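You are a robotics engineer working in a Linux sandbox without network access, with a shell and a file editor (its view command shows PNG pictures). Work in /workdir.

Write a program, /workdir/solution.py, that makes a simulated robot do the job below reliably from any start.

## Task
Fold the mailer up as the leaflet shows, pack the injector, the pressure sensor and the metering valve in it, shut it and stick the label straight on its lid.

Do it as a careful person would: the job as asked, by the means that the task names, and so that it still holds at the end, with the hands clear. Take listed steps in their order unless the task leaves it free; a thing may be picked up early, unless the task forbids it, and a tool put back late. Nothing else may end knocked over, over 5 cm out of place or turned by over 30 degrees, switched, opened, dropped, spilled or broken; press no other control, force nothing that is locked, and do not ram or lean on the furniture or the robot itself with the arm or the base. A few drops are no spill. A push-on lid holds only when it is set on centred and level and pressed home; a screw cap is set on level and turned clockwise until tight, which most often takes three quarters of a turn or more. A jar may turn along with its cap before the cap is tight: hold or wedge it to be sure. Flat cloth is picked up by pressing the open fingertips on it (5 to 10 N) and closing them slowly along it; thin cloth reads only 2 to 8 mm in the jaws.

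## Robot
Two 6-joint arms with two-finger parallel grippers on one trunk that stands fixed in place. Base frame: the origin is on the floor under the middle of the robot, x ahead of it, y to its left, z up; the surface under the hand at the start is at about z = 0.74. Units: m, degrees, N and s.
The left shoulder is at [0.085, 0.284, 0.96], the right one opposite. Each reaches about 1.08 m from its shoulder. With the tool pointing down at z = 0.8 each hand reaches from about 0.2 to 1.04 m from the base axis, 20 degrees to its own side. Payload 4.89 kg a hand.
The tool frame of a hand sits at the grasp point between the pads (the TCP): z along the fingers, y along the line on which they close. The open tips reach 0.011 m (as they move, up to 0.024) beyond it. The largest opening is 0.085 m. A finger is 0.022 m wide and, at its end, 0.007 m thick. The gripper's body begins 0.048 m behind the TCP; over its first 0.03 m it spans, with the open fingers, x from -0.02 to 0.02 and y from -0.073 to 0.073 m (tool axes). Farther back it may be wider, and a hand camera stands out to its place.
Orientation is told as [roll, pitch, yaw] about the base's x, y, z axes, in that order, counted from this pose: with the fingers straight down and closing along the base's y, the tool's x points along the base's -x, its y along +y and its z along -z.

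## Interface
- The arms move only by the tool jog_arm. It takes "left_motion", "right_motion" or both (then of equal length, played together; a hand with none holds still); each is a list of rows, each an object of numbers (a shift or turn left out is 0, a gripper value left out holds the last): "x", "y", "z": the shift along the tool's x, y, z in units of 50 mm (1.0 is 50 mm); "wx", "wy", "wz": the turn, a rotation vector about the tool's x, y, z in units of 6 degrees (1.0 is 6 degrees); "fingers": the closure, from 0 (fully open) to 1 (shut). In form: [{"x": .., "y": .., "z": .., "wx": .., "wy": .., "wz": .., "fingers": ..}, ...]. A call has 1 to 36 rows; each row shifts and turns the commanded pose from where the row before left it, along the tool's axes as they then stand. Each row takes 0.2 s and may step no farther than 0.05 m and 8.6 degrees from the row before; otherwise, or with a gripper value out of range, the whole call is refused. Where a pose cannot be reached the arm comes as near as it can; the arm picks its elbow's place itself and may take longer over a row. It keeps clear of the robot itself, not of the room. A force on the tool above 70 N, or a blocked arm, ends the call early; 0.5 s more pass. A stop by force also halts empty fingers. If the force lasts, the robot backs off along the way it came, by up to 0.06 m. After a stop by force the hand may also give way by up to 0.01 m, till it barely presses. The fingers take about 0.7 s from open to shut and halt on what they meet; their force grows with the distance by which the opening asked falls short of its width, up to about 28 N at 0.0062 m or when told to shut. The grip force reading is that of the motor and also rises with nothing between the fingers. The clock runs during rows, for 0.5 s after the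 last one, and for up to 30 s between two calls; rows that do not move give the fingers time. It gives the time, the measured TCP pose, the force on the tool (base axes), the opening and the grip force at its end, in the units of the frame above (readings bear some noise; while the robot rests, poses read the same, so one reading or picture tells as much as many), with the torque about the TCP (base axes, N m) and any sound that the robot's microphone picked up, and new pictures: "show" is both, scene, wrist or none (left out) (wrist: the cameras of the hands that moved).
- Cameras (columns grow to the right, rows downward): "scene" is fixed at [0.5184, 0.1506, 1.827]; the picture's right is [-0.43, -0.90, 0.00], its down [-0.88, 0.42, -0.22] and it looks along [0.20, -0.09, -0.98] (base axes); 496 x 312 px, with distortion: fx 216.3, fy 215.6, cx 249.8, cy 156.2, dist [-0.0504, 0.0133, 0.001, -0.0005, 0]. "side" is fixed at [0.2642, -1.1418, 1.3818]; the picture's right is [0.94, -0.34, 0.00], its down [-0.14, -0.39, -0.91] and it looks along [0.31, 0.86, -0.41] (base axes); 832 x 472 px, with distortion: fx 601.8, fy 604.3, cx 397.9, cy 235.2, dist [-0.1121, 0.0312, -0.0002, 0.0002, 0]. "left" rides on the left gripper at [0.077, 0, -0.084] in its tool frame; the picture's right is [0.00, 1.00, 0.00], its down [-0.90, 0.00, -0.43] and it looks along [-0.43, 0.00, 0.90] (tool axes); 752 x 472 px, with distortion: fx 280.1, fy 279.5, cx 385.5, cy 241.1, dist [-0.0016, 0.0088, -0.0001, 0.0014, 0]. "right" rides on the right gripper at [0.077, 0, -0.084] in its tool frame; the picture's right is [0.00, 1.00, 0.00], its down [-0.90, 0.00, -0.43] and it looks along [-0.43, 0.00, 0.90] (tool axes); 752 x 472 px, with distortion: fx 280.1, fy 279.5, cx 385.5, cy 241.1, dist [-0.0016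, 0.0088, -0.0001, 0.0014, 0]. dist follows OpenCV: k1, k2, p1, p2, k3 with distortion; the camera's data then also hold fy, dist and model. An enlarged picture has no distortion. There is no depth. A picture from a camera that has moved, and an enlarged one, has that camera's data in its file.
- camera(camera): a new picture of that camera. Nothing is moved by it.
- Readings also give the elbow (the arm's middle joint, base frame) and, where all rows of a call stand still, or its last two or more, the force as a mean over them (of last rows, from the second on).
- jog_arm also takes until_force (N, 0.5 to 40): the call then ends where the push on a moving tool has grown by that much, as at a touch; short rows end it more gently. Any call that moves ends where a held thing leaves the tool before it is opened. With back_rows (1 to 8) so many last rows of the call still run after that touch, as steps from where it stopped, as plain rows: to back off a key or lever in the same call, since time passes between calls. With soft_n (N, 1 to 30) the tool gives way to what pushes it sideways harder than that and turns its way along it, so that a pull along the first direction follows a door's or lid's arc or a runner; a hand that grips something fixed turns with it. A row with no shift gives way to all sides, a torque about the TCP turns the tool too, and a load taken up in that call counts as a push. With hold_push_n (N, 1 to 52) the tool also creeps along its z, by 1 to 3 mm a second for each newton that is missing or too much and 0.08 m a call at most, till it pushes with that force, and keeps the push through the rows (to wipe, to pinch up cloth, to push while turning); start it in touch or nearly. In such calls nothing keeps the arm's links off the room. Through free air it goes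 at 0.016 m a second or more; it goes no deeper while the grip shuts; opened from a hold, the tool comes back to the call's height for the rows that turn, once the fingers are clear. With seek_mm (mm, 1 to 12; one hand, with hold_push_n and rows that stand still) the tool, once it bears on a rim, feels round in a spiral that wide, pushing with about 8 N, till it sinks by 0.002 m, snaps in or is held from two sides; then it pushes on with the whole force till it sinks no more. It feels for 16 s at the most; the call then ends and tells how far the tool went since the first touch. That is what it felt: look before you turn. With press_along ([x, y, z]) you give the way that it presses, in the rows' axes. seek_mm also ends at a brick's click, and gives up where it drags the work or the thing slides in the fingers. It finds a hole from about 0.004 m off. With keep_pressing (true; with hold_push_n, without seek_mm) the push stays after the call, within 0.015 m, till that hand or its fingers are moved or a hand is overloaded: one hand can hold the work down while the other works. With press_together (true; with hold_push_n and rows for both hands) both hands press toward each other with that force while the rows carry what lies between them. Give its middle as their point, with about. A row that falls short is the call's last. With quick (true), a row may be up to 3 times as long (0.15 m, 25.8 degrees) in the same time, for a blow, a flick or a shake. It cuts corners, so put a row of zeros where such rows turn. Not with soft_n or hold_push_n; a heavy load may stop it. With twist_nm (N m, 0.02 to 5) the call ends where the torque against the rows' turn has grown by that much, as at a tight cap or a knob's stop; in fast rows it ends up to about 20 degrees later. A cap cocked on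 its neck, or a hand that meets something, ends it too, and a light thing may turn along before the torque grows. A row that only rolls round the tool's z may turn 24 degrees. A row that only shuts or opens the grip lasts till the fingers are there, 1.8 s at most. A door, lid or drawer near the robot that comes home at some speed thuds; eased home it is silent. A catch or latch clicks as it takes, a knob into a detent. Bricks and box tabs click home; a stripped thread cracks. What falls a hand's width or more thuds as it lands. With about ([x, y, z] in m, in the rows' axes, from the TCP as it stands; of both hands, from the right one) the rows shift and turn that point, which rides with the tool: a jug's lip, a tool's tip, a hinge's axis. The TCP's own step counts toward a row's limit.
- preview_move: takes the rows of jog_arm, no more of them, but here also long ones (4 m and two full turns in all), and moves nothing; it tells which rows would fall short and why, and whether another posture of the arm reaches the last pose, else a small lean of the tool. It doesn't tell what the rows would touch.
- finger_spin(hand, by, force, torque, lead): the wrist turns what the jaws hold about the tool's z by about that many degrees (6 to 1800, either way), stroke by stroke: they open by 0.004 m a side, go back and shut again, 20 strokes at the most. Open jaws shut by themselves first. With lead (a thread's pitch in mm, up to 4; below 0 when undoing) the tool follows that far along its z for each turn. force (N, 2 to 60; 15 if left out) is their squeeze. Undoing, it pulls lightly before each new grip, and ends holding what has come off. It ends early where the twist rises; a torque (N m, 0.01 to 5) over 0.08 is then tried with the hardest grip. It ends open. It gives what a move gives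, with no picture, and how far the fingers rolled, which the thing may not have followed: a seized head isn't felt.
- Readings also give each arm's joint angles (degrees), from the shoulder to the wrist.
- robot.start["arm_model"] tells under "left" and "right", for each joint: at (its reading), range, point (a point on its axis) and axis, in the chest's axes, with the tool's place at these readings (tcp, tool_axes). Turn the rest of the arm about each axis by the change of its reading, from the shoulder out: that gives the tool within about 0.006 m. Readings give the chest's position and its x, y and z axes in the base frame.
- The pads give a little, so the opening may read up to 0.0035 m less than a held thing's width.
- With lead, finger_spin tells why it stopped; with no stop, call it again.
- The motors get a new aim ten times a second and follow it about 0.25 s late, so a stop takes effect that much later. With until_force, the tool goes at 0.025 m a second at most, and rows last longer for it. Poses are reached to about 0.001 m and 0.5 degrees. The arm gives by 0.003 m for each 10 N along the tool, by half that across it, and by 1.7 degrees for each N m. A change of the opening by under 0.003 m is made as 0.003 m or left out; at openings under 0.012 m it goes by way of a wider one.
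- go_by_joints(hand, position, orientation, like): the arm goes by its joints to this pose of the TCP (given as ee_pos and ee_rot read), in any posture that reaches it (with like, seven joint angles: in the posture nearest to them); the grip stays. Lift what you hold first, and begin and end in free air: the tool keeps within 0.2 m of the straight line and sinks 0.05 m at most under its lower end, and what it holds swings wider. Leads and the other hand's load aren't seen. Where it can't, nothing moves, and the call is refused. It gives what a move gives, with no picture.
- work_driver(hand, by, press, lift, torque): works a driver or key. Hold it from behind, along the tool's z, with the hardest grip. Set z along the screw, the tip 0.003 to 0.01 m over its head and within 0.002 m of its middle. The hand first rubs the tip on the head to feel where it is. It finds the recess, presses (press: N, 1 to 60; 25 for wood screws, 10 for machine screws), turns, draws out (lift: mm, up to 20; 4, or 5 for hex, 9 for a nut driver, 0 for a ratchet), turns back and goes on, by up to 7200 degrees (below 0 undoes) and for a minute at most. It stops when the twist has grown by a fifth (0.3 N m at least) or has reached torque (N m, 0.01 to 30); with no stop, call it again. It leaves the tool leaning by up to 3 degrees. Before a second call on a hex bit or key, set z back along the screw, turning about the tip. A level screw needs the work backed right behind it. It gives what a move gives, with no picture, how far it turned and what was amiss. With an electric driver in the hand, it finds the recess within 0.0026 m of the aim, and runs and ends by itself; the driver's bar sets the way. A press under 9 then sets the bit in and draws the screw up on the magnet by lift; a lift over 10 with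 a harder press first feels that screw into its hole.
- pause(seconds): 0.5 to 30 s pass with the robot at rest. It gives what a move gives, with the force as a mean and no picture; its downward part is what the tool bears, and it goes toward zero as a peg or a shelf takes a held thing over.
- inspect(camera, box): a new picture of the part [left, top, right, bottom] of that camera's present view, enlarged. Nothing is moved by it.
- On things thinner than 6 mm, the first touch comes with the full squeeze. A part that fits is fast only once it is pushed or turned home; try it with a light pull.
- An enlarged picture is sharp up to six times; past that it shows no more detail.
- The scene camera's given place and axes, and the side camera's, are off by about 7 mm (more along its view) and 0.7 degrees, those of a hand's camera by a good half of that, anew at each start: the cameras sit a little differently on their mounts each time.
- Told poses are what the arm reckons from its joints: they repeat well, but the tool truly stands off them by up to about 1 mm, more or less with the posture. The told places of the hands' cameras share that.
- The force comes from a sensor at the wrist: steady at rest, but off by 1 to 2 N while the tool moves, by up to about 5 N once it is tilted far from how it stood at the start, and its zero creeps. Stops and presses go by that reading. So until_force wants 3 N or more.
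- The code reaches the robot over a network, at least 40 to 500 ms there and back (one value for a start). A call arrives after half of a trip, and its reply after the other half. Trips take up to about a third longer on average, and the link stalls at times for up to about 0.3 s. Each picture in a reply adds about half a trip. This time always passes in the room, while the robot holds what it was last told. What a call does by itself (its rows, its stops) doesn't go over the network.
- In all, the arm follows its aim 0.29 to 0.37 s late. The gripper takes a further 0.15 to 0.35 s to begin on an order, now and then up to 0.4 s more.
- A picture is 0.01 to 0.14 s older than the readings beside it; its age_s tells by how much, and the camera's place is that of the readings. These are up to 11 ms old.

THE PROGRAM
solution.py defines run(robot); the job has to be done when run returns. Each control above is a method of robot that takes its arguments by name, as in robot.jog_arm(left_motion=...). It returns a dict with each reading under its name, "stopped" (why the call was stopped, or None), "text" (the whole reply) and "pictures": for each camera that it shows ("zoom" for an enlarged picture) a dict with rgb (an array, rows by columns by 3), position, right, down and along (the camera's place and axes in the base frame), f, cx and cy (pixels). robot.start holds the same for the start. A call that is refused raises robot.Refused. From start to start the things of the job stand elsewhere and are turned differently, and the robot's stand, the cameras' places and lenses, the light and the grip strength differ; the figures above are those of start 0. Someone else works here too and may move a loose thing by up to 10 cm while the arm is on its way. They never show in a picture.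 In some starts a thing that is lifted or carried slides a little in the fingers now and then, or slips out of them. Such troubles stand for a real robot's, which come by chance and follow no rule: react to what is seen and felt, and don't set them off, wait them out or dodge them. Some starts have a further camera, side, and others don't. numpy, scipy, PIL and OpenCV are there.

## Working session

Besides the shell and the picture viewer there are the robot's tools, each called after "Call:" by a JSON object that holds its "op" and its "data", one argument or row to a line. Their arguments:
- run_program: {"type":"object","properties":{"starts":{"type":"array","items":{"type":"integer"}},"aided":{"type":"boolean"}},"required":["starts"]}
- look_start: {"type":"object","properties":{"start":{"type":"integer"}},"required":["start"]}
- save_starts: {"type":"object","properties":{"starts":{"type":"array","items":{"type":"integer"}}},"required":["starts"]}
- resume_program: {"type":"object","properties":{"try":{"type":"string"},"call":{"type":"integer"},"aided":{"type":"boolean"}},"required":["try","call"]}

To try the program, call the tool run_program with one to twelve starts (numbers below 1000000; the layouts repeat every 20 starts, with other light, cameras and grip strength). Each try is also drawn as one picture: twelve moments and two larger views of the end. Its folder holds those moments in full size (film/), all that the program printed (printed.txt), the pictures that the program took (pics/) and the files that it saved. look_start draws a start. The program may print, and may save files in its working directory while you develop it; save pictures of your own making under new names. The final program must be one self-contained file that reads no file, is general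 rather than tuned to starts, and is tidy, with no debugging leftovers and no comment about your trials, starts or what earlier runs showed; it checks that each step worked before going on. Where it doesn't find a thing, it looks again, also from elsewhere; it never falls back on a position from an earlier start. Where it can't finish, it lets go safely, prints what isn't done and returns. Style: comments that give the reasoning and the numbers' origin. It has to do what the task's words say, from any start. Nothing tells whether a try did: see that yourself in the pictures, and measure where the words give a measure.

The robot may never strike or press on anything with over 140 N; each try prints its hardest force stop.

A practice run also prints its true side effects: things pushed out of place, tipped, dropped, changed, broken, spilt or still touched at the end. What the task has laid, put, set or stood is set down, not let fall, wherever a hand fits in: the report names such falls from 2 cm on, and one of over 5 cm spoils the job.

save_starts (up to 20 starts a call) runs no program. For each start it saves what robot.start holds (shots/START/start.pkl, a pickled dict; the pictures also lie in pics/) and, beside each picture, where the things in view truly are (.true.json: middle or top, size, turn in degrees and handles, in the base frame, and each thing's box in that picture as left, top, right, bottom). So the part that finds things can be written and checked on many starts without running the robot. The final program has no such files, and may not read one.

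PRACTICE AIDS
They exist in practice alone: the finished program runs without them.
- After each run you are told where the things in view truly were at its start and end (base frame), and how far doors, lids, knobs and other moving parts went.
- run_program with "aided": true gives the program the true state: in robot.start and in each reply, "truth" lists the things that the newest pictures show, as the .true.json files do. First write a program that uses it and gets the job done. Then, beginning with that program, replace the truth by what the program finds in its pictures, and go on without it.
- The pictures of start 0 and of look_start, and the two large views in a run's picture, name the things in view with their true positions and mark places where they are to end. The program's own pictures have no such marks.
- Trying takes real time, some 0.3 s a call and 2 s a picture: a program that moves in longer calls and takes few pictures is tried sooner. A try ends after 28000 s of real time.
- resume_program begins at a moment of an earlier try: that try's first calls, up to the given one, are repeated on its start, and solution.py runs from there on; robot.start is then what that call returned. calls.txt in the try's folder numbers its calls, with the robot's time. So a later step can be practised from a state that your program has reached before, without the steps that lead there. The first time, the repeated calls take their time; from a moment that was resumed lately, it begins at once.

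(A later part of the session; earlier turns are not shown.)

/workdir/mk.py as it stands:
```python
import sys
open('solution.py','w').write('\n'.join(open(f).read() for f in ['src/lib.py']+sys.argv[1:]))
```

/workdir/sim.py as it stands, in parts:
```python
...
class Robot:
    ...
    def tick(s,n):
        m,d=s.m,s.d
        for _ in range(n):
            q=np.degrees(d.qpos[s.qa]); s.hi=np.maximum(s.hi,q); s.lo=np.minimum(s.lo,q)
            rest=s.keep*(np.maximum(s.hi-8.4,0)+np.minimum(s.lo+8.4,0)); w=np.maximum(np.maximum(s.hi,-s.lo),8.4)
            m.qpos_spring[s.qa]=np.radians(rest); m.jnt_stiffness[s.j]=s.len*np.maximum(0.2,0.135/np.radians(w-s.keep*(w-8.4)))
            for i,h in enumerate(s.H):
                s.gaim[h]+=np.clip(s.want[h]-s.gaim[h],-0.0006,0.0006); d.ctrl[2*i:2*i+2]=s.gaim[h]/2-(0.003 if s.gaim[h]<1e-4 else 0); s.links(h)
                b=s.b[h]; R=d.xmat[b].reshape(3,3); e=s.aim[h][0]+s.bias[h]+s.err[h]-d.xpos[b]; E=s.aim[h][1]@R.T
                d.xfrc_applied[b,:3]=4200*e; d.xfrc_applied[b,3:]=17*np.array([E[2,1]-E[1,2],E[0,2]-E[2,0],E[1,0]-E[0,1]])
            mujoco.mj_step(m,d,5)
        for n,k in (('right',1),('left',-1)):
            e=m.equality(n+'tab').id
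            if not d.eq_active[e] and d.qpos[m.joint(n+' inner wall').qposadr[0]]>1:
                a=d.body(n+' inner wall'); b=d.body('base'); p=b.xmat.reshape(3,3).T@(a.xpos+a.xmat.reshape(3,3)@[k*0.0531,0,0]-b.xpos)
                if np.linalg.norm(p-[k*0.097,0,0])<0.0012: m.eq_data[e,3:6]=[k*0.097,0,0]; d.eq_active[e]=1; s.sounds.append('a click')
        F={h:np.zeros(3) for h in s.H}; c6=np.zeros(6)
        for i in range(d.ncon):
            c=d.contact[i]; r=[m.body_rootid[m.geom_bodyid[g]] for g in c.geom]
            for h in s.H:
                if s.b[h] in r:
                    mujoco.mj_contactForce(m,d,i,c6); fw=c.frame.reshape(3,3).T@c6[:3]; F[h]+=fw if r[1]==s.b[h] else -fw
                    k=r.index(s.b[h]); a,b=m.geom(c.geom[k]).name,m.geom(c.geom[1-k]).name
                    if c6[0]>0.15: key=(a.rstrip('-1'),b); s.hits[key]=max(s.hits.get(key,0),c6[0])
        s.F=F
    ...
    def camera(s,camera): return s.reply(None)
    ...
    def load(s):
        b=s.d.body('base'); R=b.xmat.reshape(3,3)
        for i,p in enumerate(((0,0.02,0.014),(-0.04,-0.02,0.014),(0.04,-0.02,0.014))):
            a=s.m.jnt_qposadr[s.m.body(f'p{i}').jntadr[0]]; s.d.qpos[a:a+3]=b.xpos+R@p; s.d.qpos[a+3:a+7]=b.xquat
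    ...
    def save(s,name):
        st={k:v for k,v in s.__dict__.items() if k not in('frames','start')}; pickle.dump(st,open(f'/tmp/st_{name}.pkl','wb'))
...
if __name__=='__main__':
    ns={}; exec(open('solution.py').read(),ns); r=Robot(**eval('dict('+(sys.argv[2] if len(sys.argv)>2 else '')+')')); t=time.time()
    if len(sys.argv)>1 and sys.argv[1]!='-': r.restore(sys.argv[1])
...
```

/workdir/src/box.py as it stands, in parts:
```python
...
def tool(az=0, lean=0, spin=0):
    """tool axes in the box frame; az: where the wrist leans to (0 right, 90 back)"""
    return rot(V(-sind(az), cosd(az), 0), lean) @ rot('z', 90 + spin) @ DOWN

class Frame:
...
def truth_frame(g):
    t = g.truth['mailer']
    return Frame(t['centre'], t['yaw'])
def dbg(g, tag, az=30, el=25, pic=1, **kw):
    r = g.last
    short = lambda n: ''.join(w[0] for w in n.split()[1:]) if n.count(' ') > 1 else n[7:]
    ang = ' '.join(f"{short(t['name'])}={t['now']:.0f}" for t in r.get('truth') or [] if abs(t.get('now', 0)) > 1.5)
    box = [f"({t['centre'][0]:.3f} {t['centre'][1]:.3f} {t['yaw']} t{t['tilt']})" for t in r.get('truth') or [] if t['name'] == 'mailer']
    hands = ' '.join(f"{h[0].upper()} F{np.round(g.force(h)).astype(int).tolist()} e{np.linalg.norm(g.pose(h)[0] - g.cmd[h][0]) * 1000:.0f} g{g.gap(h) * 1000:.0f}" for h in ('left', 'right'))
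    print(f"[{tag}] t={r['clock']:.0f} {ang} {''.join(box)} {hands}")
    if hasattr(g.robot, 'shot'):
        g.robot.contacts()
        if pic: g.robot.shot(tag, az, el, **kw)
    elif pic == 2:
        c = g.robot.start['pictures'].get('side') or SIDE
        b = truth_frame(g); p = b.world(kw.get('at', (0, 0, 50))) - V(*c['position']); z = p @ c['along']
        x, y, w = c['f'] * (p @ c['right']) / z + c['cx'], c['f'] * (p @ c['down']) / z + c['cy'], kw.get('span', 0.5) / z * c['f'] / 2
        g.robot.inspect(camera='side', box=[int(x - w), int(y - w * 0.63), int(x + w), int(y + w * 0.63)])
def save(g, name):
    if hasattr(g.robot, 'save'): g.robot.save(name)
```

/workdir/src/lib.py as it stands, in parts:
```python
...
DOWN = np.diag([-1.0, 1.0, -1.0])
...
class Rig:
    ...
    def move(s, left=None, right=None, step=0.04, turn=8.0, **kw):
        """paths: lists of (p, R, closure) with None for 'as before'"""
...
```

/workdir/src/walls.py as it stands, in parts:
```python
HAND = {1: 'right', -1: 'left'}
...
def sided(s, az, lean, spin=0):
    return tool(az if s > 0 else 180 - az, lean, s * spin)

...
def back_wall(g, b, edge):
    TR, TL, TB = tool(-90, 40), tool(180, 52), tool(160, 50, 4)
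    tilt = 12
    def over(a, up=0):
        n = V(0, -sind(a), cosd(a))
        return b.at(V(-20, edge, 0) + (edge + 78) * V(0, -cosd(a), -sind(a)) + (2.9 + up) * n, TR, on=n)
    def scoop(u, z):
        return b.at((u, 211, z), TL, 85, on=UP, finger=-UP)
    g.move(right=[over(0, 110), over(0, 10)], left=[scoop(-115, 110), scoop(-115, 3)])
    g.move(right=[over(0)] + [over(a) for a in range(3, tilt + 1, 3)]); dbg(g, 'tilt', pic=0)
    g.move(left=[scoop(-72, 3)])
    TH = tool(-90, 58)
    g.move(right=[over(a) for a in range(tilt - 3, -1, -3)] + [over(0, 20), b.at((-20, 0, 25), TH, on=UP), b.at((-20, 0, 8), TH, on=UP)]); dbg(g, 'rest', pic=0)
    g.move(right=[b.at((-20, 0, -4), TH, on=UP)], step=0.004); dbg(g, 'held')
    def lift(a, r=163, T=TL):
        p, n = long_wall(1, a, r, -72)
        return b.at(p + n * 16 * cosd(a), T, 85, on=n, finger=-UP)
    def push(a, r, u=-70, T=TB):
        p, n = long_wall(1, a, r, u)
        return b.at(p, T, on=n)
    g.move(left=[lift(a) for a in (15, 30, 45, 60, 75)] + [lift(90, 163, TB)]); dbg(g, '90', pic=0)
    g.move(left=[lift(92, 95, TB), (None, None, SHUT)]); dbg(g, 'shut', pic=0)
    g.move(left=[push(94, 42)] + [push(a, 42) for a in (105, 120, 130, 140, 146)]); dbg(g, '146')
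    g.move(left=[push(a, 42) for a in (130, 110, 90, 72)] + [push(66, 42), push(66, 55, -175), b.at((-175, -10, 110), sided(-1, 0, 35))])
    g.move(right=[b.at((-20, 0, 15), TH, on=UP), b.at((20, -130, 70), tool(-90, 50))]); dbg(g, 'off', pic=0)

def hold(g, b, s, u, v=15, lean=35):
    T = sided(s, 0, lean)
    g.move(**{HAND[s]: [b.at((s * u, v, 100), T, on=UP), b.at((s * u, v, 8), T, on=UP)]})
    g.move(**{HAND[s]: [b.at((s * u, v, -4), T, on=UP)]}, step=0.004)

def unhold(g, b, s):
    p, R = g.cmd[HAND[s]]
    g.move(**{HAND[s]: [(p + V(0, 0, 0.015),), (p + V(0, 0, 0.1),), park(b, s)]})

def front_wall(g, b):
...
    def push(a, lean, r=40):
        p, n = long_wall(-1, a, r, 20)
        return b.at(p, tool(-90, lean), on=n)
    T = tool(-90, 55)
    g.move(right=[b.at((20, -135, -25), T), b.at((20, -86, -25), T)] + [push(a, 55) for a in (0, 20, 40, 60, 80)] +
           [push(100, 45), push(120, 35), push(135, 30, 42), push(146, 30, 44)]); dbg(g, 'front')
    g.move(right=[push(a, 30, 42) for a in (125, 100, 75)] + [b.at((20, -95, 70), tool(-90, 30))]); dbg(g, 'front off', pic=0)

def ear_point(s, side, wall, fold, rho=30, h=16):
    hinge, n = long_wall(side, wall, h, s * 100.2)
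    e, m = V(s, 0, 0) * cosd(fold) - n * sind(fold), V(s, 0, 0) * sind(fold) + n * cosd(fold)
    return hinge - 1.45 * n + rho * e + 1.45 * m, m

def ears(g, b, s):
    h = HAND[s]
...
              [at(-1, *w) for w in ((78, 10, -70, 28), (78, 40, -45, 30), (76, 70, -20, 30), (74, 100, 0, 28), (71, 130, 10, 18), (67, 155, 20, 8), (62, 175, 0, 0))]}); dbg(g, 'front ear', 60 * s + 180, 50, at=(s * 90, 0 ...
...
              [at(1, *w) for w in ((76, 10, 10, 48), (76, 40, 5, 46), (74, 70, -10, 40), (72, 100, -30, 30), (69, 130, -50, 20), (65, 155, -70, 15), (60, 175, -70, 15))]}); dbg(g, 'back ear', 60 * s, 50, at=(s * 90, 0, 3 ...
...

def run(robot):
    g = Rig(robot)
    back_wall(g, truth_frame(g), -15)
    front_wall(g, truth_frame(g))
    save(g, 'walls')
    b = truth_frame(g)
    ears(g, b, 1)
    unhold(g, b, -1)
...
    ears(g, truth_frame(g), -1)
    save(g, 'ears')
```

```bash
cd /workdir && python3 - <<'E'
s=open('src/walls.py').read()
a=s.index('def ears'); b=s.index('def run')
s=s[:a]+'''def ears(g, b, s):
    h = HAND[s]
    def at(side, wall, fold, az, lean, off=0):
        p, m = ear_point(s, side, wall, fold, rho=32, h=14)
        return b.at(p + m * off, sided(s, az, lean), on=m)
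    T = sided(s, -70, 28)
    g.move(**{h: [b.at((s * 135, -105, 90), T), b.at((s * 134, -80, 15), T)] +
              [at(-1, *w) for w in ((78, 10, -70, 28), (78, 40, -45, 30), (76, 70, -20, 30), (74, 100, 0, 28), (71, 130, 10, 18), (67, 155, 20, 8), (62, 175, 0, 0))]}); dbg(g, 'front ear', 60 * s + 180, 50, at=(s * 90, 0, 30), span=0.3)
    g.move(**{h: [at(-1, 76, 150, 0, 0, 8), b.at((s * 70, -15, 75), tool())]})
    T0 = sided(s, 10, 48)
    g.move(**{h: [b.at((s * 170, 0, 75), T0), b.at((s * 170, 88, 40), T0), b.at((s * 132, 84, 16), T0)] +
              [at(1, *w) for w in ((76, 10, 10, 48), (76, 40, 5, 46), (74, 70, -10, 40), (72, 100, -30, 30), (69, 130, -50, 20), (65, 155, -70, 15), (60, 175, -70, 15))]}); dbg(g, 'back ear', 60 * s, 50, at=(s * 90, 0, 30), span=0.3)
    g.move(**{h: [at(1, 74, 150, -70, 15, 8), b.at((s * 70, 10, 85), sided(s, -70, 15))]}); dbg(g, 'ears done', pic=0)

'''+s[b:]
s=s.replace("hold(g, b, -1, 45, 20)","hold(g, b, -1, 45, 15)").replace("hold(g, b, 1, 20, 0, 20)","hold(g, b, 1, 30, 8, 25)")
open('src/walls.py','w').write(s)
E
python3 mk.py src/box.py src/walls.py && python3 sim.py - "edge=0.55,o=(0.565,0)" | tail -n +13
```

```text
[front] t=27 fw=142 bw=71 rfe=-5 lfe=-5 (0.567 0.000 -87.9 t0) L F[1, -1, 25] e6 g-2 R F[-4, 2, 8] e2 g-2
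       Lpad>base 14.5, Rpad>fw 4.8
[front off] t=28 fw=74 bw=71 (0.567 -0.000 -87.7 t0) L F[0, -3, 27] e6 g-2 R F[0, 0, 0] e0 g-2
       Lpad>base 19.3, Rpad>fw 3.8
[front ear] t=32 fw=64 bw=71 rfe=173 (0.566 -0.000 -88.2 t0) L F[-1, -1, 26] e6 g-2 R F[1, 0, 2] e0 g-2
       Lpad>base 14.8, Rpad>rfe 2.9, Rfollower>rfe 2.3
[back ear] t=38 fw=73 bw=59 rfe=91 rbe=175 (0.566 -0.000 -88.0 t0) L F[0, -1, 25] e6 g-2 R F[-1, 0, 2] e0 g-2
       Lpad>base 14.8, Rpad>rfe 1.7, Rpad>rbe 2.8, Lextra>llw 0.2, Rfollower>rbe 1.2
[ears done] t=39 fw=74 bw=71 rfe=91 rbe=93 (0.566 -0.001 -87.9 t0) L F[0, 0, 26] e6 g-2 R F[0, 0, 0] e0 g-2
       Lpad>base 14.0, Rpad>rbe 1.7
[front ear] t=48 fw=64 bw=74 rfe=91 rbe=90 lfe=174 (0.568 -0.001 -87.2 t0) L F[1, 0, 2] e1 g-2 R F[-1, 0, 27] e6 g-2
       Lpad>base 5.8, Rcoupler>rbe 5.9, Rpad>base 21.3, Lpad>lfe 3.8, Lfollower>lfe 1.7
[back ear] t=54 fw=74 bw=60 rfe=91 rbe=91 lfe=92 lbe=173 (0.568 -0.001 -87.5 t0) L F[-1, 0, 2] e0 g-2 R F[0, 0, 26] e6 g-2
       Rpad>base 20.6, Lpad>lfe 2.1, Rcoupler>rbe 4.7, Lpad>lbe 3.1, Lfollower>lbe 1.5
[ears done] t=55 fw=73 bw=71 rfe=91 rbe=92 lfe=92 lbe=92 (0.568 -0.001 -87.6 t0) L F[0, 0, 0] e0 g-2 R F[0, 0, 27] e6 g-2
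       Rpad>base 13.7, Lpad>lbe 2.2
sim 55 s in 6 s
```

```bash
cd /workdir
python3 - <<'E'
import json,glob
for s in range(20):
    T={}
    for f in glob.glob(f'shots/{s}/pics/*.true.json'):
        for t in json.load(open(f))['things']: T[t['name']]=t
    print(s,' '.join(f"{k}({T[n]['centre'][0]:.3f},{T[n]['centre'][1]:.3f},{T[n]['yaw']:.0f})" if n in T else f'{k}-' for k,n in (('M','mailer'),('F','label feeder'),('I','injector'),('S','pressure sensor'),('V','metering valve'))))
E
```

```text
0 M(0.696,-0.059,-68) F(0.692,-0.395,-81) I(0.600,0.353,-89) S(0.658,0.332,-83) V(0.841,0.285,125)
1 M(0.742,-0.080,108) F(0.718,-0.365,-114) I(0.574,0.266,-98) S(0.671,0.196,-80) V(0.780,0.262,-55)
2 M(0.631,-0.063,-127) F- I(0.581,0.357,-78) S(0.812,0.304,-105) V(0.538,0.199,110)
3 M(0.639,-0.010,-90) F- I(0.600,0.290,-108) S(0.748,0.360,-87) V(0.754,0.174,171)
4 M(0.727,-0.049,39) F- I(0.609,0.351,-82) S(0.710,0.345,-57) V(0.763,0.199,-158)
5 M(0.689,-0.063,173) F- I(0.571,0.244,-115) S(0.728,0.224,-123) V(0.842,0.051,0)
6 M(0.671,-0.010,-87) F- I(0.708,0.342,-89) S(0.796,0.236,-102) V(0.927,0.211,-131)
7 M(0.647,0.069,-89) F- I(0.570,0.450,-101) S(0.668,0.471,-114) V(0.704,0.317,-140)
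8 M(0.639,-0.018,-82) F- I(0.644,0.333,-81) S(0.721,0.245,-123) V(0.812,0.368,-17)
9 M(0.644,0.036,-117) F(0.670,-0.312,-52) I(0.598,0.285,-75) S(0.676,0.292,-73) V(0.779,0.284,-69)
10 M(0.668,0.059,-91) F(0.862,-0.239,-67) I(0.629,0.309,-85) S(0.876,0.312,-126) V(0.760,0.317,-41)
11 M(0.785,-0.094,-72) F(0.959,-0.302,-75) I(0.653,0.339,-101) S(0.778,0.246,-69) V(0.664,0.196,161)
12 M(0.704,0.031,43) F(0.738,-0.257,-87) I(0.565,0.340,-97) S(0.739,0.373,-105) V(0.797,0.271,0)
13 M(0.711,-0.031,-92) F- I(0.682,0.235,-104) S(0.836,0.242,-78) V(0.601,0.145,95)
14 M(0.715,-0.007,-85) F(0.770,-0.424,-114) I(0.649,0.325,-84) S(0.802,0.307,-74) V(0.890,0.216,-115)
15 M(0.694,-0.107,-113) F- I(0.678,0.172,-86) S(0.770,0.187,-61) V(0.632,0.306,126)
16 M(0.710,-0.089,-109) F- I(0.671,0.235,-82) S(0.904,0.253,-110) V(0.882,0.156,82)
17 M(0.639,-0.056,-97) F(0.836,-0.372,-83) I(0.765,0.185,-59) S(0.816,0.325,-98) V(0.799,0.412,101)
18 M(0.790,-0.121,-58) F(0.843,-0.381,-105) I(0.702,0.322,-112) S(0.792,0.310,-119) V(0.888,0.253,-120)
19 M(0.783,-0.128,18) F- I(0.666,0.230,-113) S(0.861,0.262,-58) V(0.821,0.158,-120)
```

View /workdir/v/layouts.png

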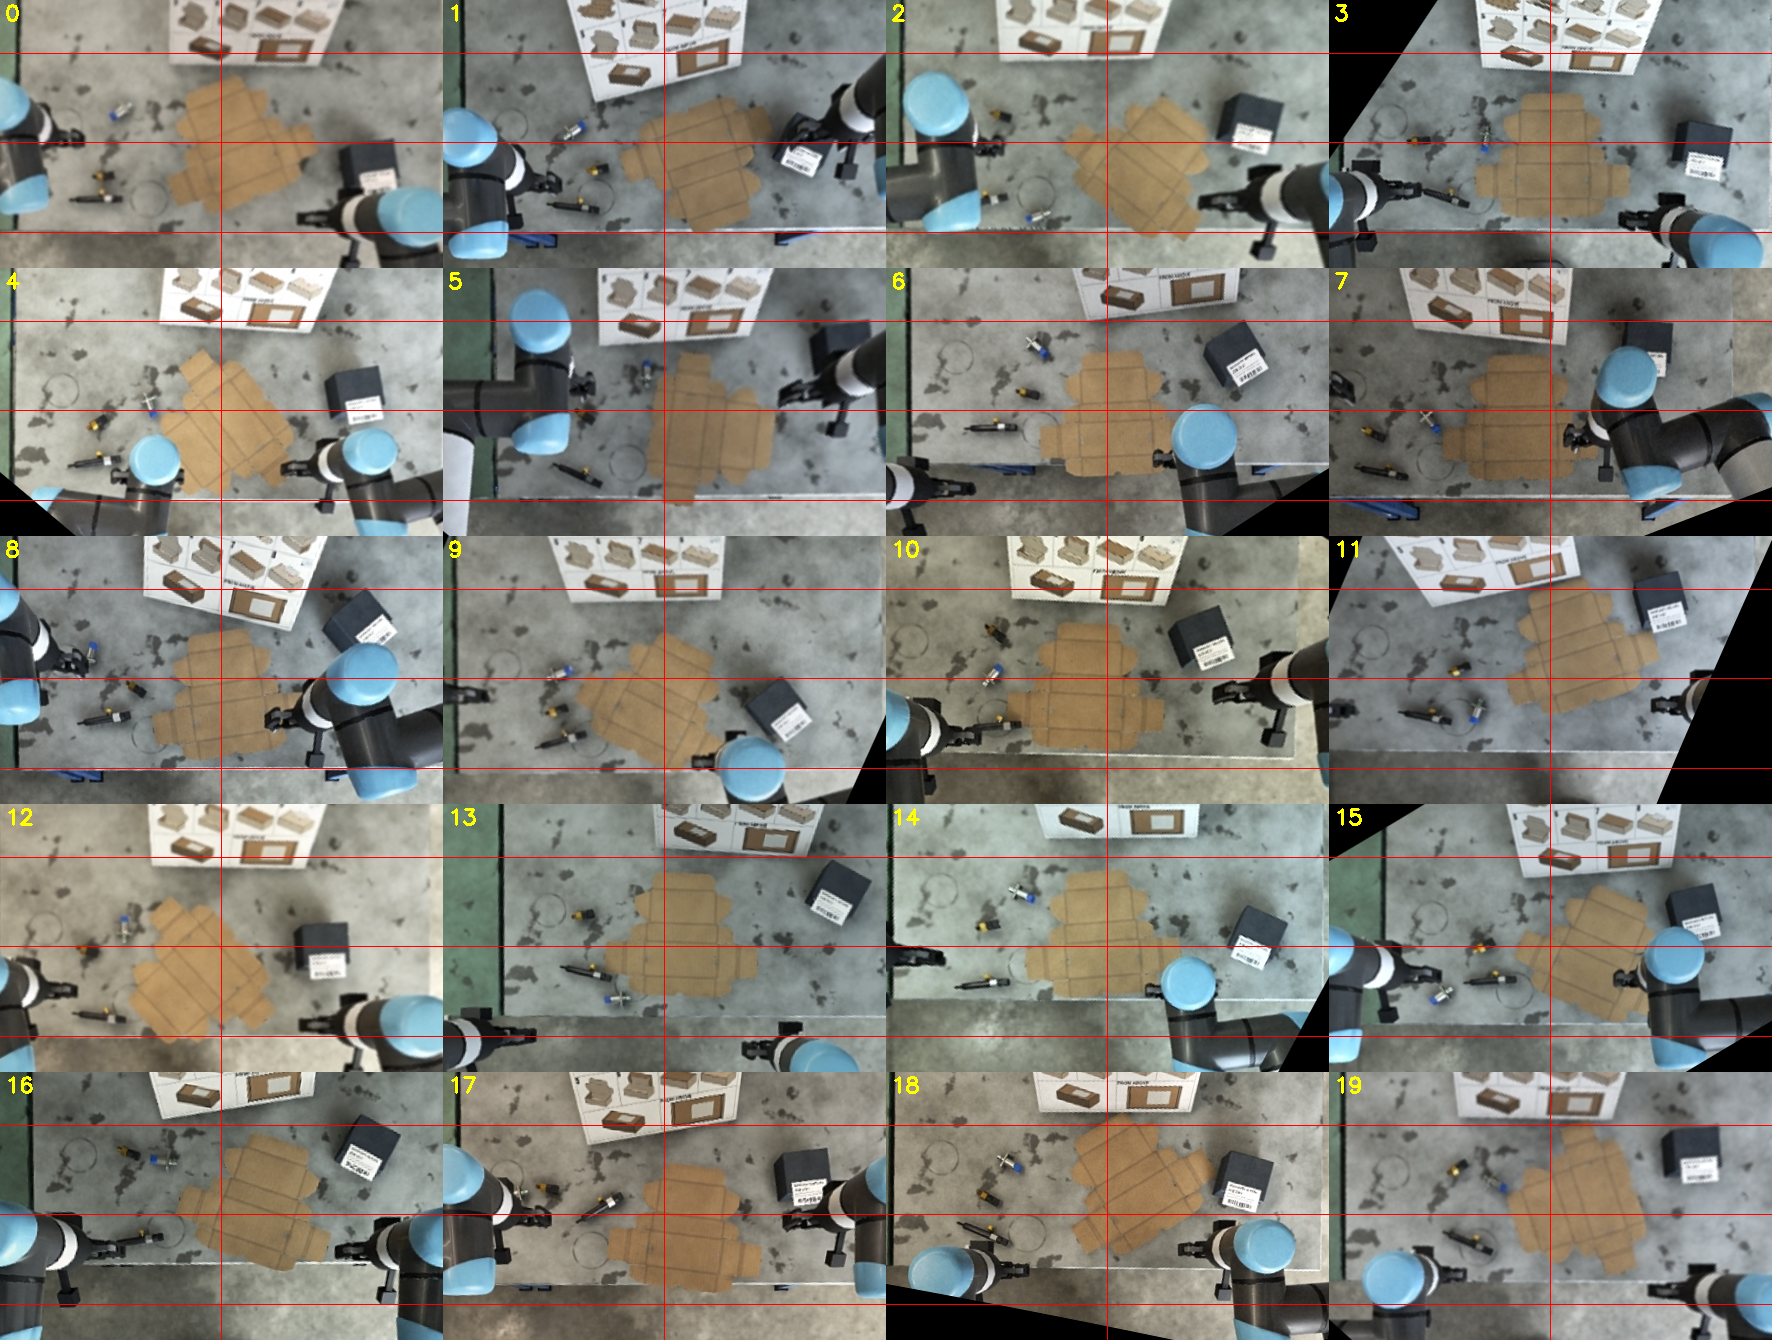

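```bash
cd /workdir && python3 - <<'E'
s=open('src/box.py').read()
s=s.replace("c = g.robot.start['pictures'].get('side') or SIDE","c = g.side = getattr(g, 'side', None) or (g.robot.start.get('pictures') or {}).get('side') or g.robot.camera(camera='side')['pictures']['side']")
open('src/box.py','w').write(s)
s=open('src/walls.py').read()
s=s[:s.index('def run')]
s=s.replace("dbg(g, 'held')","dbg(g, 'held', pic=2)").replace("dbg(g, '146')","dbg(g, '146', pic=2)").replace("dbg(g, 'ears done', pic=0)","dbg(g, 'ears done', pic=2)")
open('src/walls.py','w').write(s)
E
cat > src/r1.py <<'E'

def drag(g, b, to):
    T = tool()
    W = lambda f, s, z: (f.at((s * 185, 25, z), T)[0], DOWN, 1)
    g.move(left=[W(b, -1, 120), W(b, -1, 8)], right=[W(b, 1, 120), W(b, 1, 8)])
    g.move(left=[W(b, -1, -1)], right=[W(b, 1, -1)], step=0.003); dbg(g, 'press', pic=0)
    fs = [Frame(b.o + (to.o - b.o) * k, b.yaw + (to.yaw - b.yaw) * k) for k in np.linspace(0, 1, 15)[1:]]
    g.move(left=[W(f, -1, -1) for f in fs], right=[W(f, 1, -1) for f in fs]); dbg(g, 'dragged', pic=0)
    g.move(left=[W(to, -1, 10), W(to, -1, 120)], right=[W(to, 1, 10), W(to, 1, 120)])

def run(robot):
    g = Rig(robot)
    drag(g, truth_frame(g), Frame((0.618, -0.03), -90))
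    back_wall(g, truth_frame(g), -15)
    front_wall(g, truth_frame(g))
    save(g, 'walls')
    ears(g, truth_frame(g), 1)
    unhold(g, truth_frame(g), -1)
    hold(g, truth_frame(g), 1, 20, 8, 20)
    ears(g, truth_frame(g), -1)
    save(g, 'ears')
E
python3 mk.py src/box.py src/walls.py src/r1.py && python3 sim.py - "edge=0.603,o=(0.715,-0.007),yaw=-85,quiet=True" | cut -c1-150 | tail -20
```

```text
[press] t=4  (0.715 -0.007 -85.0 t0) L F[1, 1, 16] e3 g-2 R F[1, 0, 18] e3 g-2
[dragged] t=7  (0.623 -0.030 -90.1 t0) L F[3, 0, 15] e3 g-2 R F[4, 1, 13] e4 g-2
[tilt] t=12  (0.622 -0.030 -90.1 t12) L F[0, 0, 0] e0 g85 R F[0, 0, 0] e0 g-2
[rest] t=15  (0.622 -0.030 -90.2 t5) L F[0, 0, 0] e0 g85 R F[0, 0, 0] e0 g-2
[held] t=16 bw=5 lid=4 (0.622 -0.030 -90.2 t0) L F[0, 0, -1] e0 g85 R F[0, 0, 27] e6 g-2
[90] t=19 bw=85 lid=7 (0.622 -0.030 -90.2 t0) L F[1, 0, 0] e0 g85 R F[0, 0, 28] e6 g-2
[shut] t=21 bw=86 lid=6 (0.622 -0.030 -90.1 t0) L F[1, 0, 1] e0 g-2 R F[-1, 0, 28] e6 g-2
[146] t=23 bw=140 lid=-9 rbe=-4 lbe=-4 (0.621 -0.029 -89.5 t0) L F[3, 0, 12] e3 g-2 R F[-4, 0, 28] e6 g-2
[off] t=28 bw=71 (0.621 -0.029 -89.4 t0) L F[0, 0, 0] e0 g-2 R F[0, 0, 0] e0 g-2
[front] t=34 fw=142 bw=71 rfe=-5 lfe=-5 (0.624 -0.030 -88.1 t0) L F[1, 0, 27] e6 g-2 R F[-4, 1, 7] e2 g-2
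[front off] t=36 fw=74 bw=71 (0.624 -0.030 -88.0 t0) L F[0, -1, 26] e6 g-2 R F[0, 0, 0] e0 g-2
[front ear] t=40 fw=64 bw=71 rfe=174 (0.623 -0.030 -88.3 t0) L F[0, -2, 27] e6 g-2 R F[1, 0, 2] e1 g-2
[back ear] t=46 fw=73 bw=59 rfe=91 rbe=174 (0.624 -0.030 -88.1 t0) L F[0, 0, 25] e6 g-2 R F[-1, 0, 2] e0 g-2
[ears done] t=47 fw=74 bw=71 rfe=91 rbe=92 (0.624 -0.030 -88.0 t0) L F[0, -2, 25] e6 g-2 R F[0, 0, 0] e0 g-2
[front ear] t=56 fw=63 bw=72 rfe=91 rbe=92 lfe=174 (0.624 -0.030 -88.0 t0) L F[2, 0, 1] e0 g-2 R F[-1, 0, 26] e6 g-2
[back ear] t=61 fw=74 bw=59 rfe=91 rbe=92 lfe=92 lbe=174 (0.624 -0.030 -88.1 t0) L F[-1, 0, 2] e0 g-2 R F[0, 0, 26] e6 g-2
[ears done] t=62 fw=74 bw=71 rfe=91 rbe=92 lfe=92 lbe=92 (0.624 -0.030 -88.2 t0) L F[0, 0, 0] e0 g-2 R F[0, -1, 28] e6 g-2
sim 63 s in 6 s
```

Call:
{"op": "run_program", "data": {
  "starts": [14],
  "aided": true
}}

```text
start 14: the program crashed; ended at 4 s after 3 calls; force stops 0; side effects: wp box right inner is still touched; wp box left inner is still touched; picture: runs/015_start14/film.png
truly, at the start (base frame, m): mailer middle [0.715, -0.007, 0.741], turned -85.0 degrees; injector middle [0.649, 0.325, 0.75], turned -84.0 degrees; mailer inside top [0.719, -0.007, 0.743], turned -85.0 degrees; pressure sensor middle [0.802, 0.307, 0.752], turned -74.0 degrees; metering valve middle [0.89, 0.216, 0.751], turned -115.0 degrees; label middle [0.722, -0.403, 0.816], turned -114.0 degrees; mailer right front ear middle [0.651, -0.134, 0.741], turned to -0.0 degrees (shut 90.0, open 0.0); mailer right inner wall middle [0.73, -0.195, 0.741], turned to 0.0 degrees (shut 90.0, open 0.0); mailer right wall top middle [0.728, -0.167, 0.741], turned to 0.0 degrees (shut 90.0, open 0.0); mailer right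 outer wall middle [0.725, -0.137, 0.741], turned to -0.0 degrees (shut 90.0, open 0.0); mailer front wall middle [0.64, -0.013, 0.741], turned to 0.0 degrees (shut 90.0, open 0.0); mailer right back ear middle [0.798, -0.122, 0.741], turned to 0.0 degrees (shut 90.0, open 0.0); label feeder middle [0.77, -0.424, 0.777], turned -114.0 degrees; mailer left inner wall middle [0.7, 0.181, 0.741], turned to 0.0 degrees (shut 90.0, open 0.0); mailer left wall top middle [0.702, 0.152, 0.741], turned to -0.0 degrees (shut 90.0, open 0.0); mailer left outer wall middle [0.704, 0.122, 0.741], turned to -0.0 degrees (shut 90.0, open 0.0)
truly, at the end (base frame, m): mailer middle [0.715, -0.007, 0.742], turned -85.0 degrees; injector middle [0.649, 0.325, 0.75], turned -84.0 degrees; mailer inside top [0.719, -0.007, 0.743], turned -85.0 degrees; pressure sensor middle [0.802, 0.307, 0.752], turned -74.0 degrees; metering valve middle [0.89, 0.216, 0.751], turned -115.0 degrees; label middle [0.722, -0.403, 0.816], turned -114.0 degrees; mailer left inner wall middle [0.7, 0.181, 0.741], turned to 0.0 degrees (shut 90.0, open 0.0); mailer right inner wall middle [0.73, -0.195, 0.741], turned to 0.0 degrees (shut 90.0, open 0.0); mailer left wall top middle [0.702, 0.152, 0.741], turned to -0.0 degrees (shut 90.0, open 0.0); mailer right wall top middle [0.728, -0.167, 0.741], turned to -0.0 degrees (shut 90.0, open 0.0); mailer right outer wall middle [0.725, -0.137, 0.741], turned to -0.0 degrees (shut 90.0, open 0.0); mailer left outer wall middle [0.704, 0.122, 0.741], turned to -0.0 degrees (shut 90.0, open 0.0); mailer right back ear middle [0.798, -0.122, 0.741], turned to 0.0 degrees (shut 90.0, open 0.0); mailer left back ear middle [0.779, 0.119, 0.741], turned to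 0.0 degrees (shut 90.0, open 0.0); mailer left front ear middle [0.631, 0.107, 0.742], turned to -0.0 degrees (shut 90.0, open 0.0); mailer right front ear middle [0.651, -0.134, 0.742], turned to -0.0 degrees (shut 90.0, open 0.0)
truly, parts that move: mailer right front ear turns from 90 (shut) to 0 (open) degrees: -0 at the start, -0 to -0 on the way, -0 at the end; mailer right inner wall turns from 90 (shut) to 0 (open) degrees: 0 at the start, 0 to 0 on the way, 0 at the end; mailer right wall top turns from 90 (shut) to 0 (open) degrees: 0 at the start, 0 to 0 on the way, -0 at the end; mailer right outer wall turns from 90 (shut) to 0 (open) degrees: -0 at the start, -0 to -0 on the way, -0 at the end; mailer front wall turns from 90 (shut) to 0 (open) degrees: 0 at the start, 0 to 0 on the way, 0 at the end; mailer right back ear turns from 90 (shut) to 0 (open) degrees: 0 at the start, 0 to 0 on the way, 0 at the end; mailer left inner wall turns from 90 (shut) to 0 (open) degrees: 0 at the start, 0 to 0 on the way, 0 at the end; mailer left wall top turns from 90 (shut) to 0 (open) degrees: -0 at the start, -0 to -0 on the way, -0 at the end
[press] t=4  (0.715 -0.007 -85.0 t0) L F[-2, 0, 8] e4 g0 R F[-2, 0, 8] e4 g0
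Traceback (most recent call last):
  File "solution.py", line 228, in run
    drag(g, truth_frame(g), Frame((0.618, -0.03), -90))
    ~~~~^^^^^^^^^^^^^^^^^^^^^^^^^^^^^^^^^^^^^^^^^^^^^^^
  File "solution.py", line 221, in drag
    g.move(left=[W(b, -1, -1)], right=[W(b, 1, -1)], step=0.003); dbg(g, 'press', pic=0)
                                                                  ~~~^^^^^^^^^^^^^^^^^^^
  File "solution.py", line 128, in dbg
    g.robot.contacts()
    ~~~~~~~~~~~~~~~~^^
Refused: no such method
```

```bash
cd /workdir && sed -i "s/if hasattr(g.robot, 'shot'):/if 'SIM' in globals():/; s/if hasattr(g.robot, 'save'):/if 'SIM' in globals():/" src/box.py && sed -i "s/ns={}; exec/ns={'SIM':1}; exec/; s/d.xfrc_applied\[b,:3\]=4200\*e;/d.xfrc_applied[b,:3]=5000*e-2200*R[:,2]*(e@R[:,2]);/" sim.py && sed -i 's/W(b, -1, -1)/W(b, -1, -3)/; s/W(b, 1, -1)/W(b, 1, -3)/; s/W(f, -1, -1)/W(f, -1, -3)/; s/W(f, 1, -1)/W(f, 1, -3)/' src/r1.py && sed -i 's/b.at((s \* u, v, -4), T, on=UP)/b.at((s * u, v, -6), T, on=UP)/' src/walls.py && python3 mk.py src/box.py src/walls.py src/r1.py && python3 sim.py - "edge=0.603,o=(0.715,-0.007),yaw=-85,quiet=True" | cut -c1-150 | tail -2
```

```text
[ears done] t=63 fw=73 bw=71 rfe=91 rbe=91 lfe=91 lbe=91 (0.623 -0.030 -88.2 t0) L F[0, 0, 0] e0 g-2 R F[0, 0, 24] e8 g-2
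sim 63 s in 6 s
```

Call:
{"op": "run_program", "data": {
  "starts": [14],
  "aided": true
}}

```text
start 14: the program ran to its end; ended at 78 s after 33 calls; force stops 0; side effects: wp box is still touched; picture: runs/016_start14/film.png
truly, at the start (base frame, m): mailer middle [0.715, -0.007, 0.741], turned -85.0 degrees; injector middle [0.649, 0.325, 0.75], turned -84.0 degrees; mailer inside top [0.719, -0.007, 0.743], turned -85.0 degrees; pressure sensor middle [0.802, 0.307, 0.752], turned -74.0 degrees; metering valve middle [0.89, 0.216, 0.751], turned -115.0 degrees; label middle [0.722, -0.403, 0.816], turned -114.0 degrees; mailer right front ear middle [0.651, -0.134, 0.741], turned to -0.0 degrees (shut 90.0, open 0.0); mailer right inner wall middle [0.73, -0.195, 0.741], turned to 0.0 degrees (shut 90.0, open 0.0); mailer right wall top middle [0.728, -0.167, 0.741], turned to 0.0 degrees (shut 90.0, open 0.0); mailer right outer wall middle [0.725, -0.137, 0.741], turned to -0.0 degrees (shut 90.0, open 0.0); mailer front wall middle [0.64, -0.013, 0.741], turned to 0.0 degrees (shut 90.0, open 0.0); mailer right back ear middle [0.798, -0.122, 0.741], turned to 0.0 degrees (shut 90.0, open 0.0); label feeder middle [0.77, -0.424, 0.777], turned -114.0 degrees; mailer left inner wall middle [0.7, 0.181, 0.741], turned to 0.0 degrees (shut 90.0, open 0.0); mailer left wall top middle [0.702, 0.152, 0.741], turned to -0.0 degrees (shut 90.0, open 0.0); mailer left outer wall middle [0.704, 0.122, 0.741], turned to -0.0 degrees (shut 90.0, open 0.0)
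truly, at the end (base frame, m): mailer middle [0.633, -0.031, 0.741], turned -86.0 degrees; injector middle [0.649, 0.325, 0.75], turned -84.0 degrees; mailer inside top [0.637, -0.031, 0.743], turned -86.0 degrees; pressure sensor middle [0.802, 0.307, 0.752], turned -74.0 degrees; metering valve middle [0.89, 0.216, 0.751], turned -115.0 degrees; label middle [0.722, -0.403, 0.816], turned -114.0 degrees; mailer back wall middle [0.696, -0.027, 0.764], turned to 58.7 degrees (shut 90.0, open 0.0); mailer front wall middle [0.569, -0.036, 0.763], turned to 53.7 degrees (shut 90.0, open 0.0); mailer right back ear middle [0.683, -0.127, 0.774], turned to 92.1 degrees (shut 90.0, open 0.0); mailer left back ear middle [0.67, 0.072, 0.774], turned to 86.7 degrees (shut 90.0, open 0.0); mailer right front ear middle [0.593, -0.135, 0.774], turned to 88.8 degrees (shut 90.0, open 0.0); mailer left front ear middle [0.58, 0.066, 0.774], turned to 89.0 degrees (shut 90.0, open 0.0); mailer right outer wall middle [0.642, -0.161, 0.742], turned to 0.0 degrees (shut 90.0, open 0.0); mailer left lid wing middle [0.727, 0.086, 0.827], turned to 0.2 degrees (shut 90.0, open 0.0); mailer lid middle [0.734, -0.025, 0.827], turned to -0.5 degrees (shut 90.0, open 0.0); mailer left outer wall middle [0.624, 0.098, 0.742], turned to 0.1 degrees (shut 90.0, open 0.0)
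truly, parts that move: mailer right front ear turns from 90 (shut) to 0 (open) degrees: -0 at the start, -2 to 172 on the way, 88.8 at the end; mailer right inner wall turns from 90 (shut) to 0 (open) degrees: 0 at the start, 0 to 0.1 on the way, 0.1 at the end; mailer right wall top turns from 90 (shut) to 0 (open) degrees: 0 at the start, -0.1 to 0 on the way, -0.1 at the end; mailer right outer wall turns from 90 (shut) to 0 (open) degrees: -0 at the start, -0 to -0 on the way, 0 at the end; mailer front wall turns from 90 (shut) to 0 (open) degrees: 0 at the start, -0.7 to 135.8 on the way, 53.7 at the end; mailer right back ear turns from 90 (shut) to 0 (open) degrees: 0 at the start, -1.1 to 172 on the way, 92.1 at the end; mailer left inner wall turns from 90 (shut) to 0 (open) degrees: 0 at the start, 0 to 0.1 on the way, 0 at the end; mailer left wall top turns from 90 (shut) to 0 (open) degrees: -0 at the start, -0.1 to -0 on the way, -0.1 at the end
[press] t=4  (0.715 -0.007 -85.0 t0) L F[-3, 1, 13] e5 g0 R F[-3, 0, 12] e6 g0
[dragged] t=8  (0.630 -0.029 -89.0 t0) L F[5, 2, 12] e6 g0 R F[4, 2, 11] e7 g0
[tilt] t=14  (0.627 -0.030 -89.0 t14) L F[0, -1, 1] e1 g85 R F[0, 0, 2] e1 g0
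[rest] t=18  (0.627 -0.030 -89.0 t5) L F[0, -1, 1] e1 g85 R F[1, 0, 2] e1 g0
[held] t=20 lid=4 bw=6 (0.627 -0.030 -89.0 t0) L F[0, -1, 1] e1 g85 R F[2, 2, 16] e6 g0
[90] t=23 bw=83 lid=10 (0.627 -0.030 -90.0 t0) L F[2, -1, 2] e1 g85 R F[1, -1, 17] e6 g0
[shut] t=27 lid=5 bw=86 (0.627 -0.030 -90.0 t0) L F[2, 0, 2] e1 g0 R F[1, -1, 17] e6 g0
[146] t=29 lbe=-3 bw=136 lid=-3 (0.626 -0.030 -89.0 t0) L F[10, 0, 6] e2 g0 R F[-2, -1, 17] e7 g0
[off] t=35  (0.626 -0.030 -89.0 t0) L F[0, -1, 1] e1 g0 R F[1, 0, 2] e1 g0
[front] t=43 fw=136 lfe=-2 bw=65 rfe=-2 (0.633 -0.032 -85.0 t0) L F[3, 0, 14] e6 g0 R F[-6, 1, 4] e4 g0
[front off] t=45 bw=65 fw=69 (0.633 -0.032 -85.0 t0) L F[2, -1, 14] e6 g0 R F[0, 0, 1] e1 g0
[front ear] t=49 rfe=172 fw=56 bw=65 (0.633 -0.032 -86.0 t0) L F[2, 0, 14] e6 g0 R F[0, 0, 1] e1 g0
[back ear] t=56 rbe=172 bw=56 rfe=89 fw=56 (0.633 -0.031 -86.0 t0) L F[1, 0, 14] e6 g0 R F[-1, 0, 1] e1 g0
[ears done] t=58 bw=56 rbe=92 rfe=89 fw=56 (0.633 -0.031 -86.0 t0) L F[1, 0, 14] e6 g0 R F[-1, 0, 0] e1 g0
[front ear] t=70 lfe=172 bw=56 fw=54 rbe=92 rfe=89 (0.633 -0.031 -86.0 t0) L F[1, 2, 2] e1 g0 R F[-3, -1, 16] e7 g0
[back ear] t=76 lbe=170 bw=59 fw=54 rbe=92 lfe=89 rfe=89 (0.633 -0.031 -86.0 t0) L F[-1, 0, 0] e2 g0 R F[-2, -1, 16] e7 g0
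[ears done] t=78 bw=59 fw=54 rbe=92 lbe=87 rfe=89 lfe=89 (0.633 -0.031 -86.0 t0) L F[-1, -1, -1] e2 g0 R F[-2, -1, 16] e7 g0
```

```bash
cd /workdir
cat > sheet.py <<'E'
import sys,glob,cv2,numpy as np
d=sys.argv[1]; pat=sys.argv[2] if len(sys.argv)>2 else 'zoom'; sc=float(sys.argv[3]) if len(sys.argv)>3 else 0.7; n=int(sys.argv[4]) if len(sys.argv)>4 else 2
f=sorted(x for x in glob.glob(f'runs/{d}*/pics/*{pat}*.png'))
if len(sys.argv)>5: f=eval('f['+sys.argv[5]+']')
ims=[]
for x in f:
    im=cv2.resize(cv2.imread(x),(int(752*sc),int(472*sc)),interpolation=cv2.INTER_AREA); cv2.putText(im,x.split('/')[-1][:-4],(4,14),0,0.5,(0,0,255),1); ims.append(im)
while len(ims)%n: ims.append(ims[0]*0)
cv2.imwrite('v/sheet.png',np.vstack([np.hstack(ims[i:i+n]) for i in range(0,len(ims),n)])); print(len(f))
E
python3 sheet.py 016; tail -5 runs/016_start14/calls.txt | cut -c1-150
```

```text
4
29 69.7 s jog_arm
30 71.1 s jog_arm
31 76.1 s jog_arm
32 77.6 s jog_arm
33 77.8 s inspect
```

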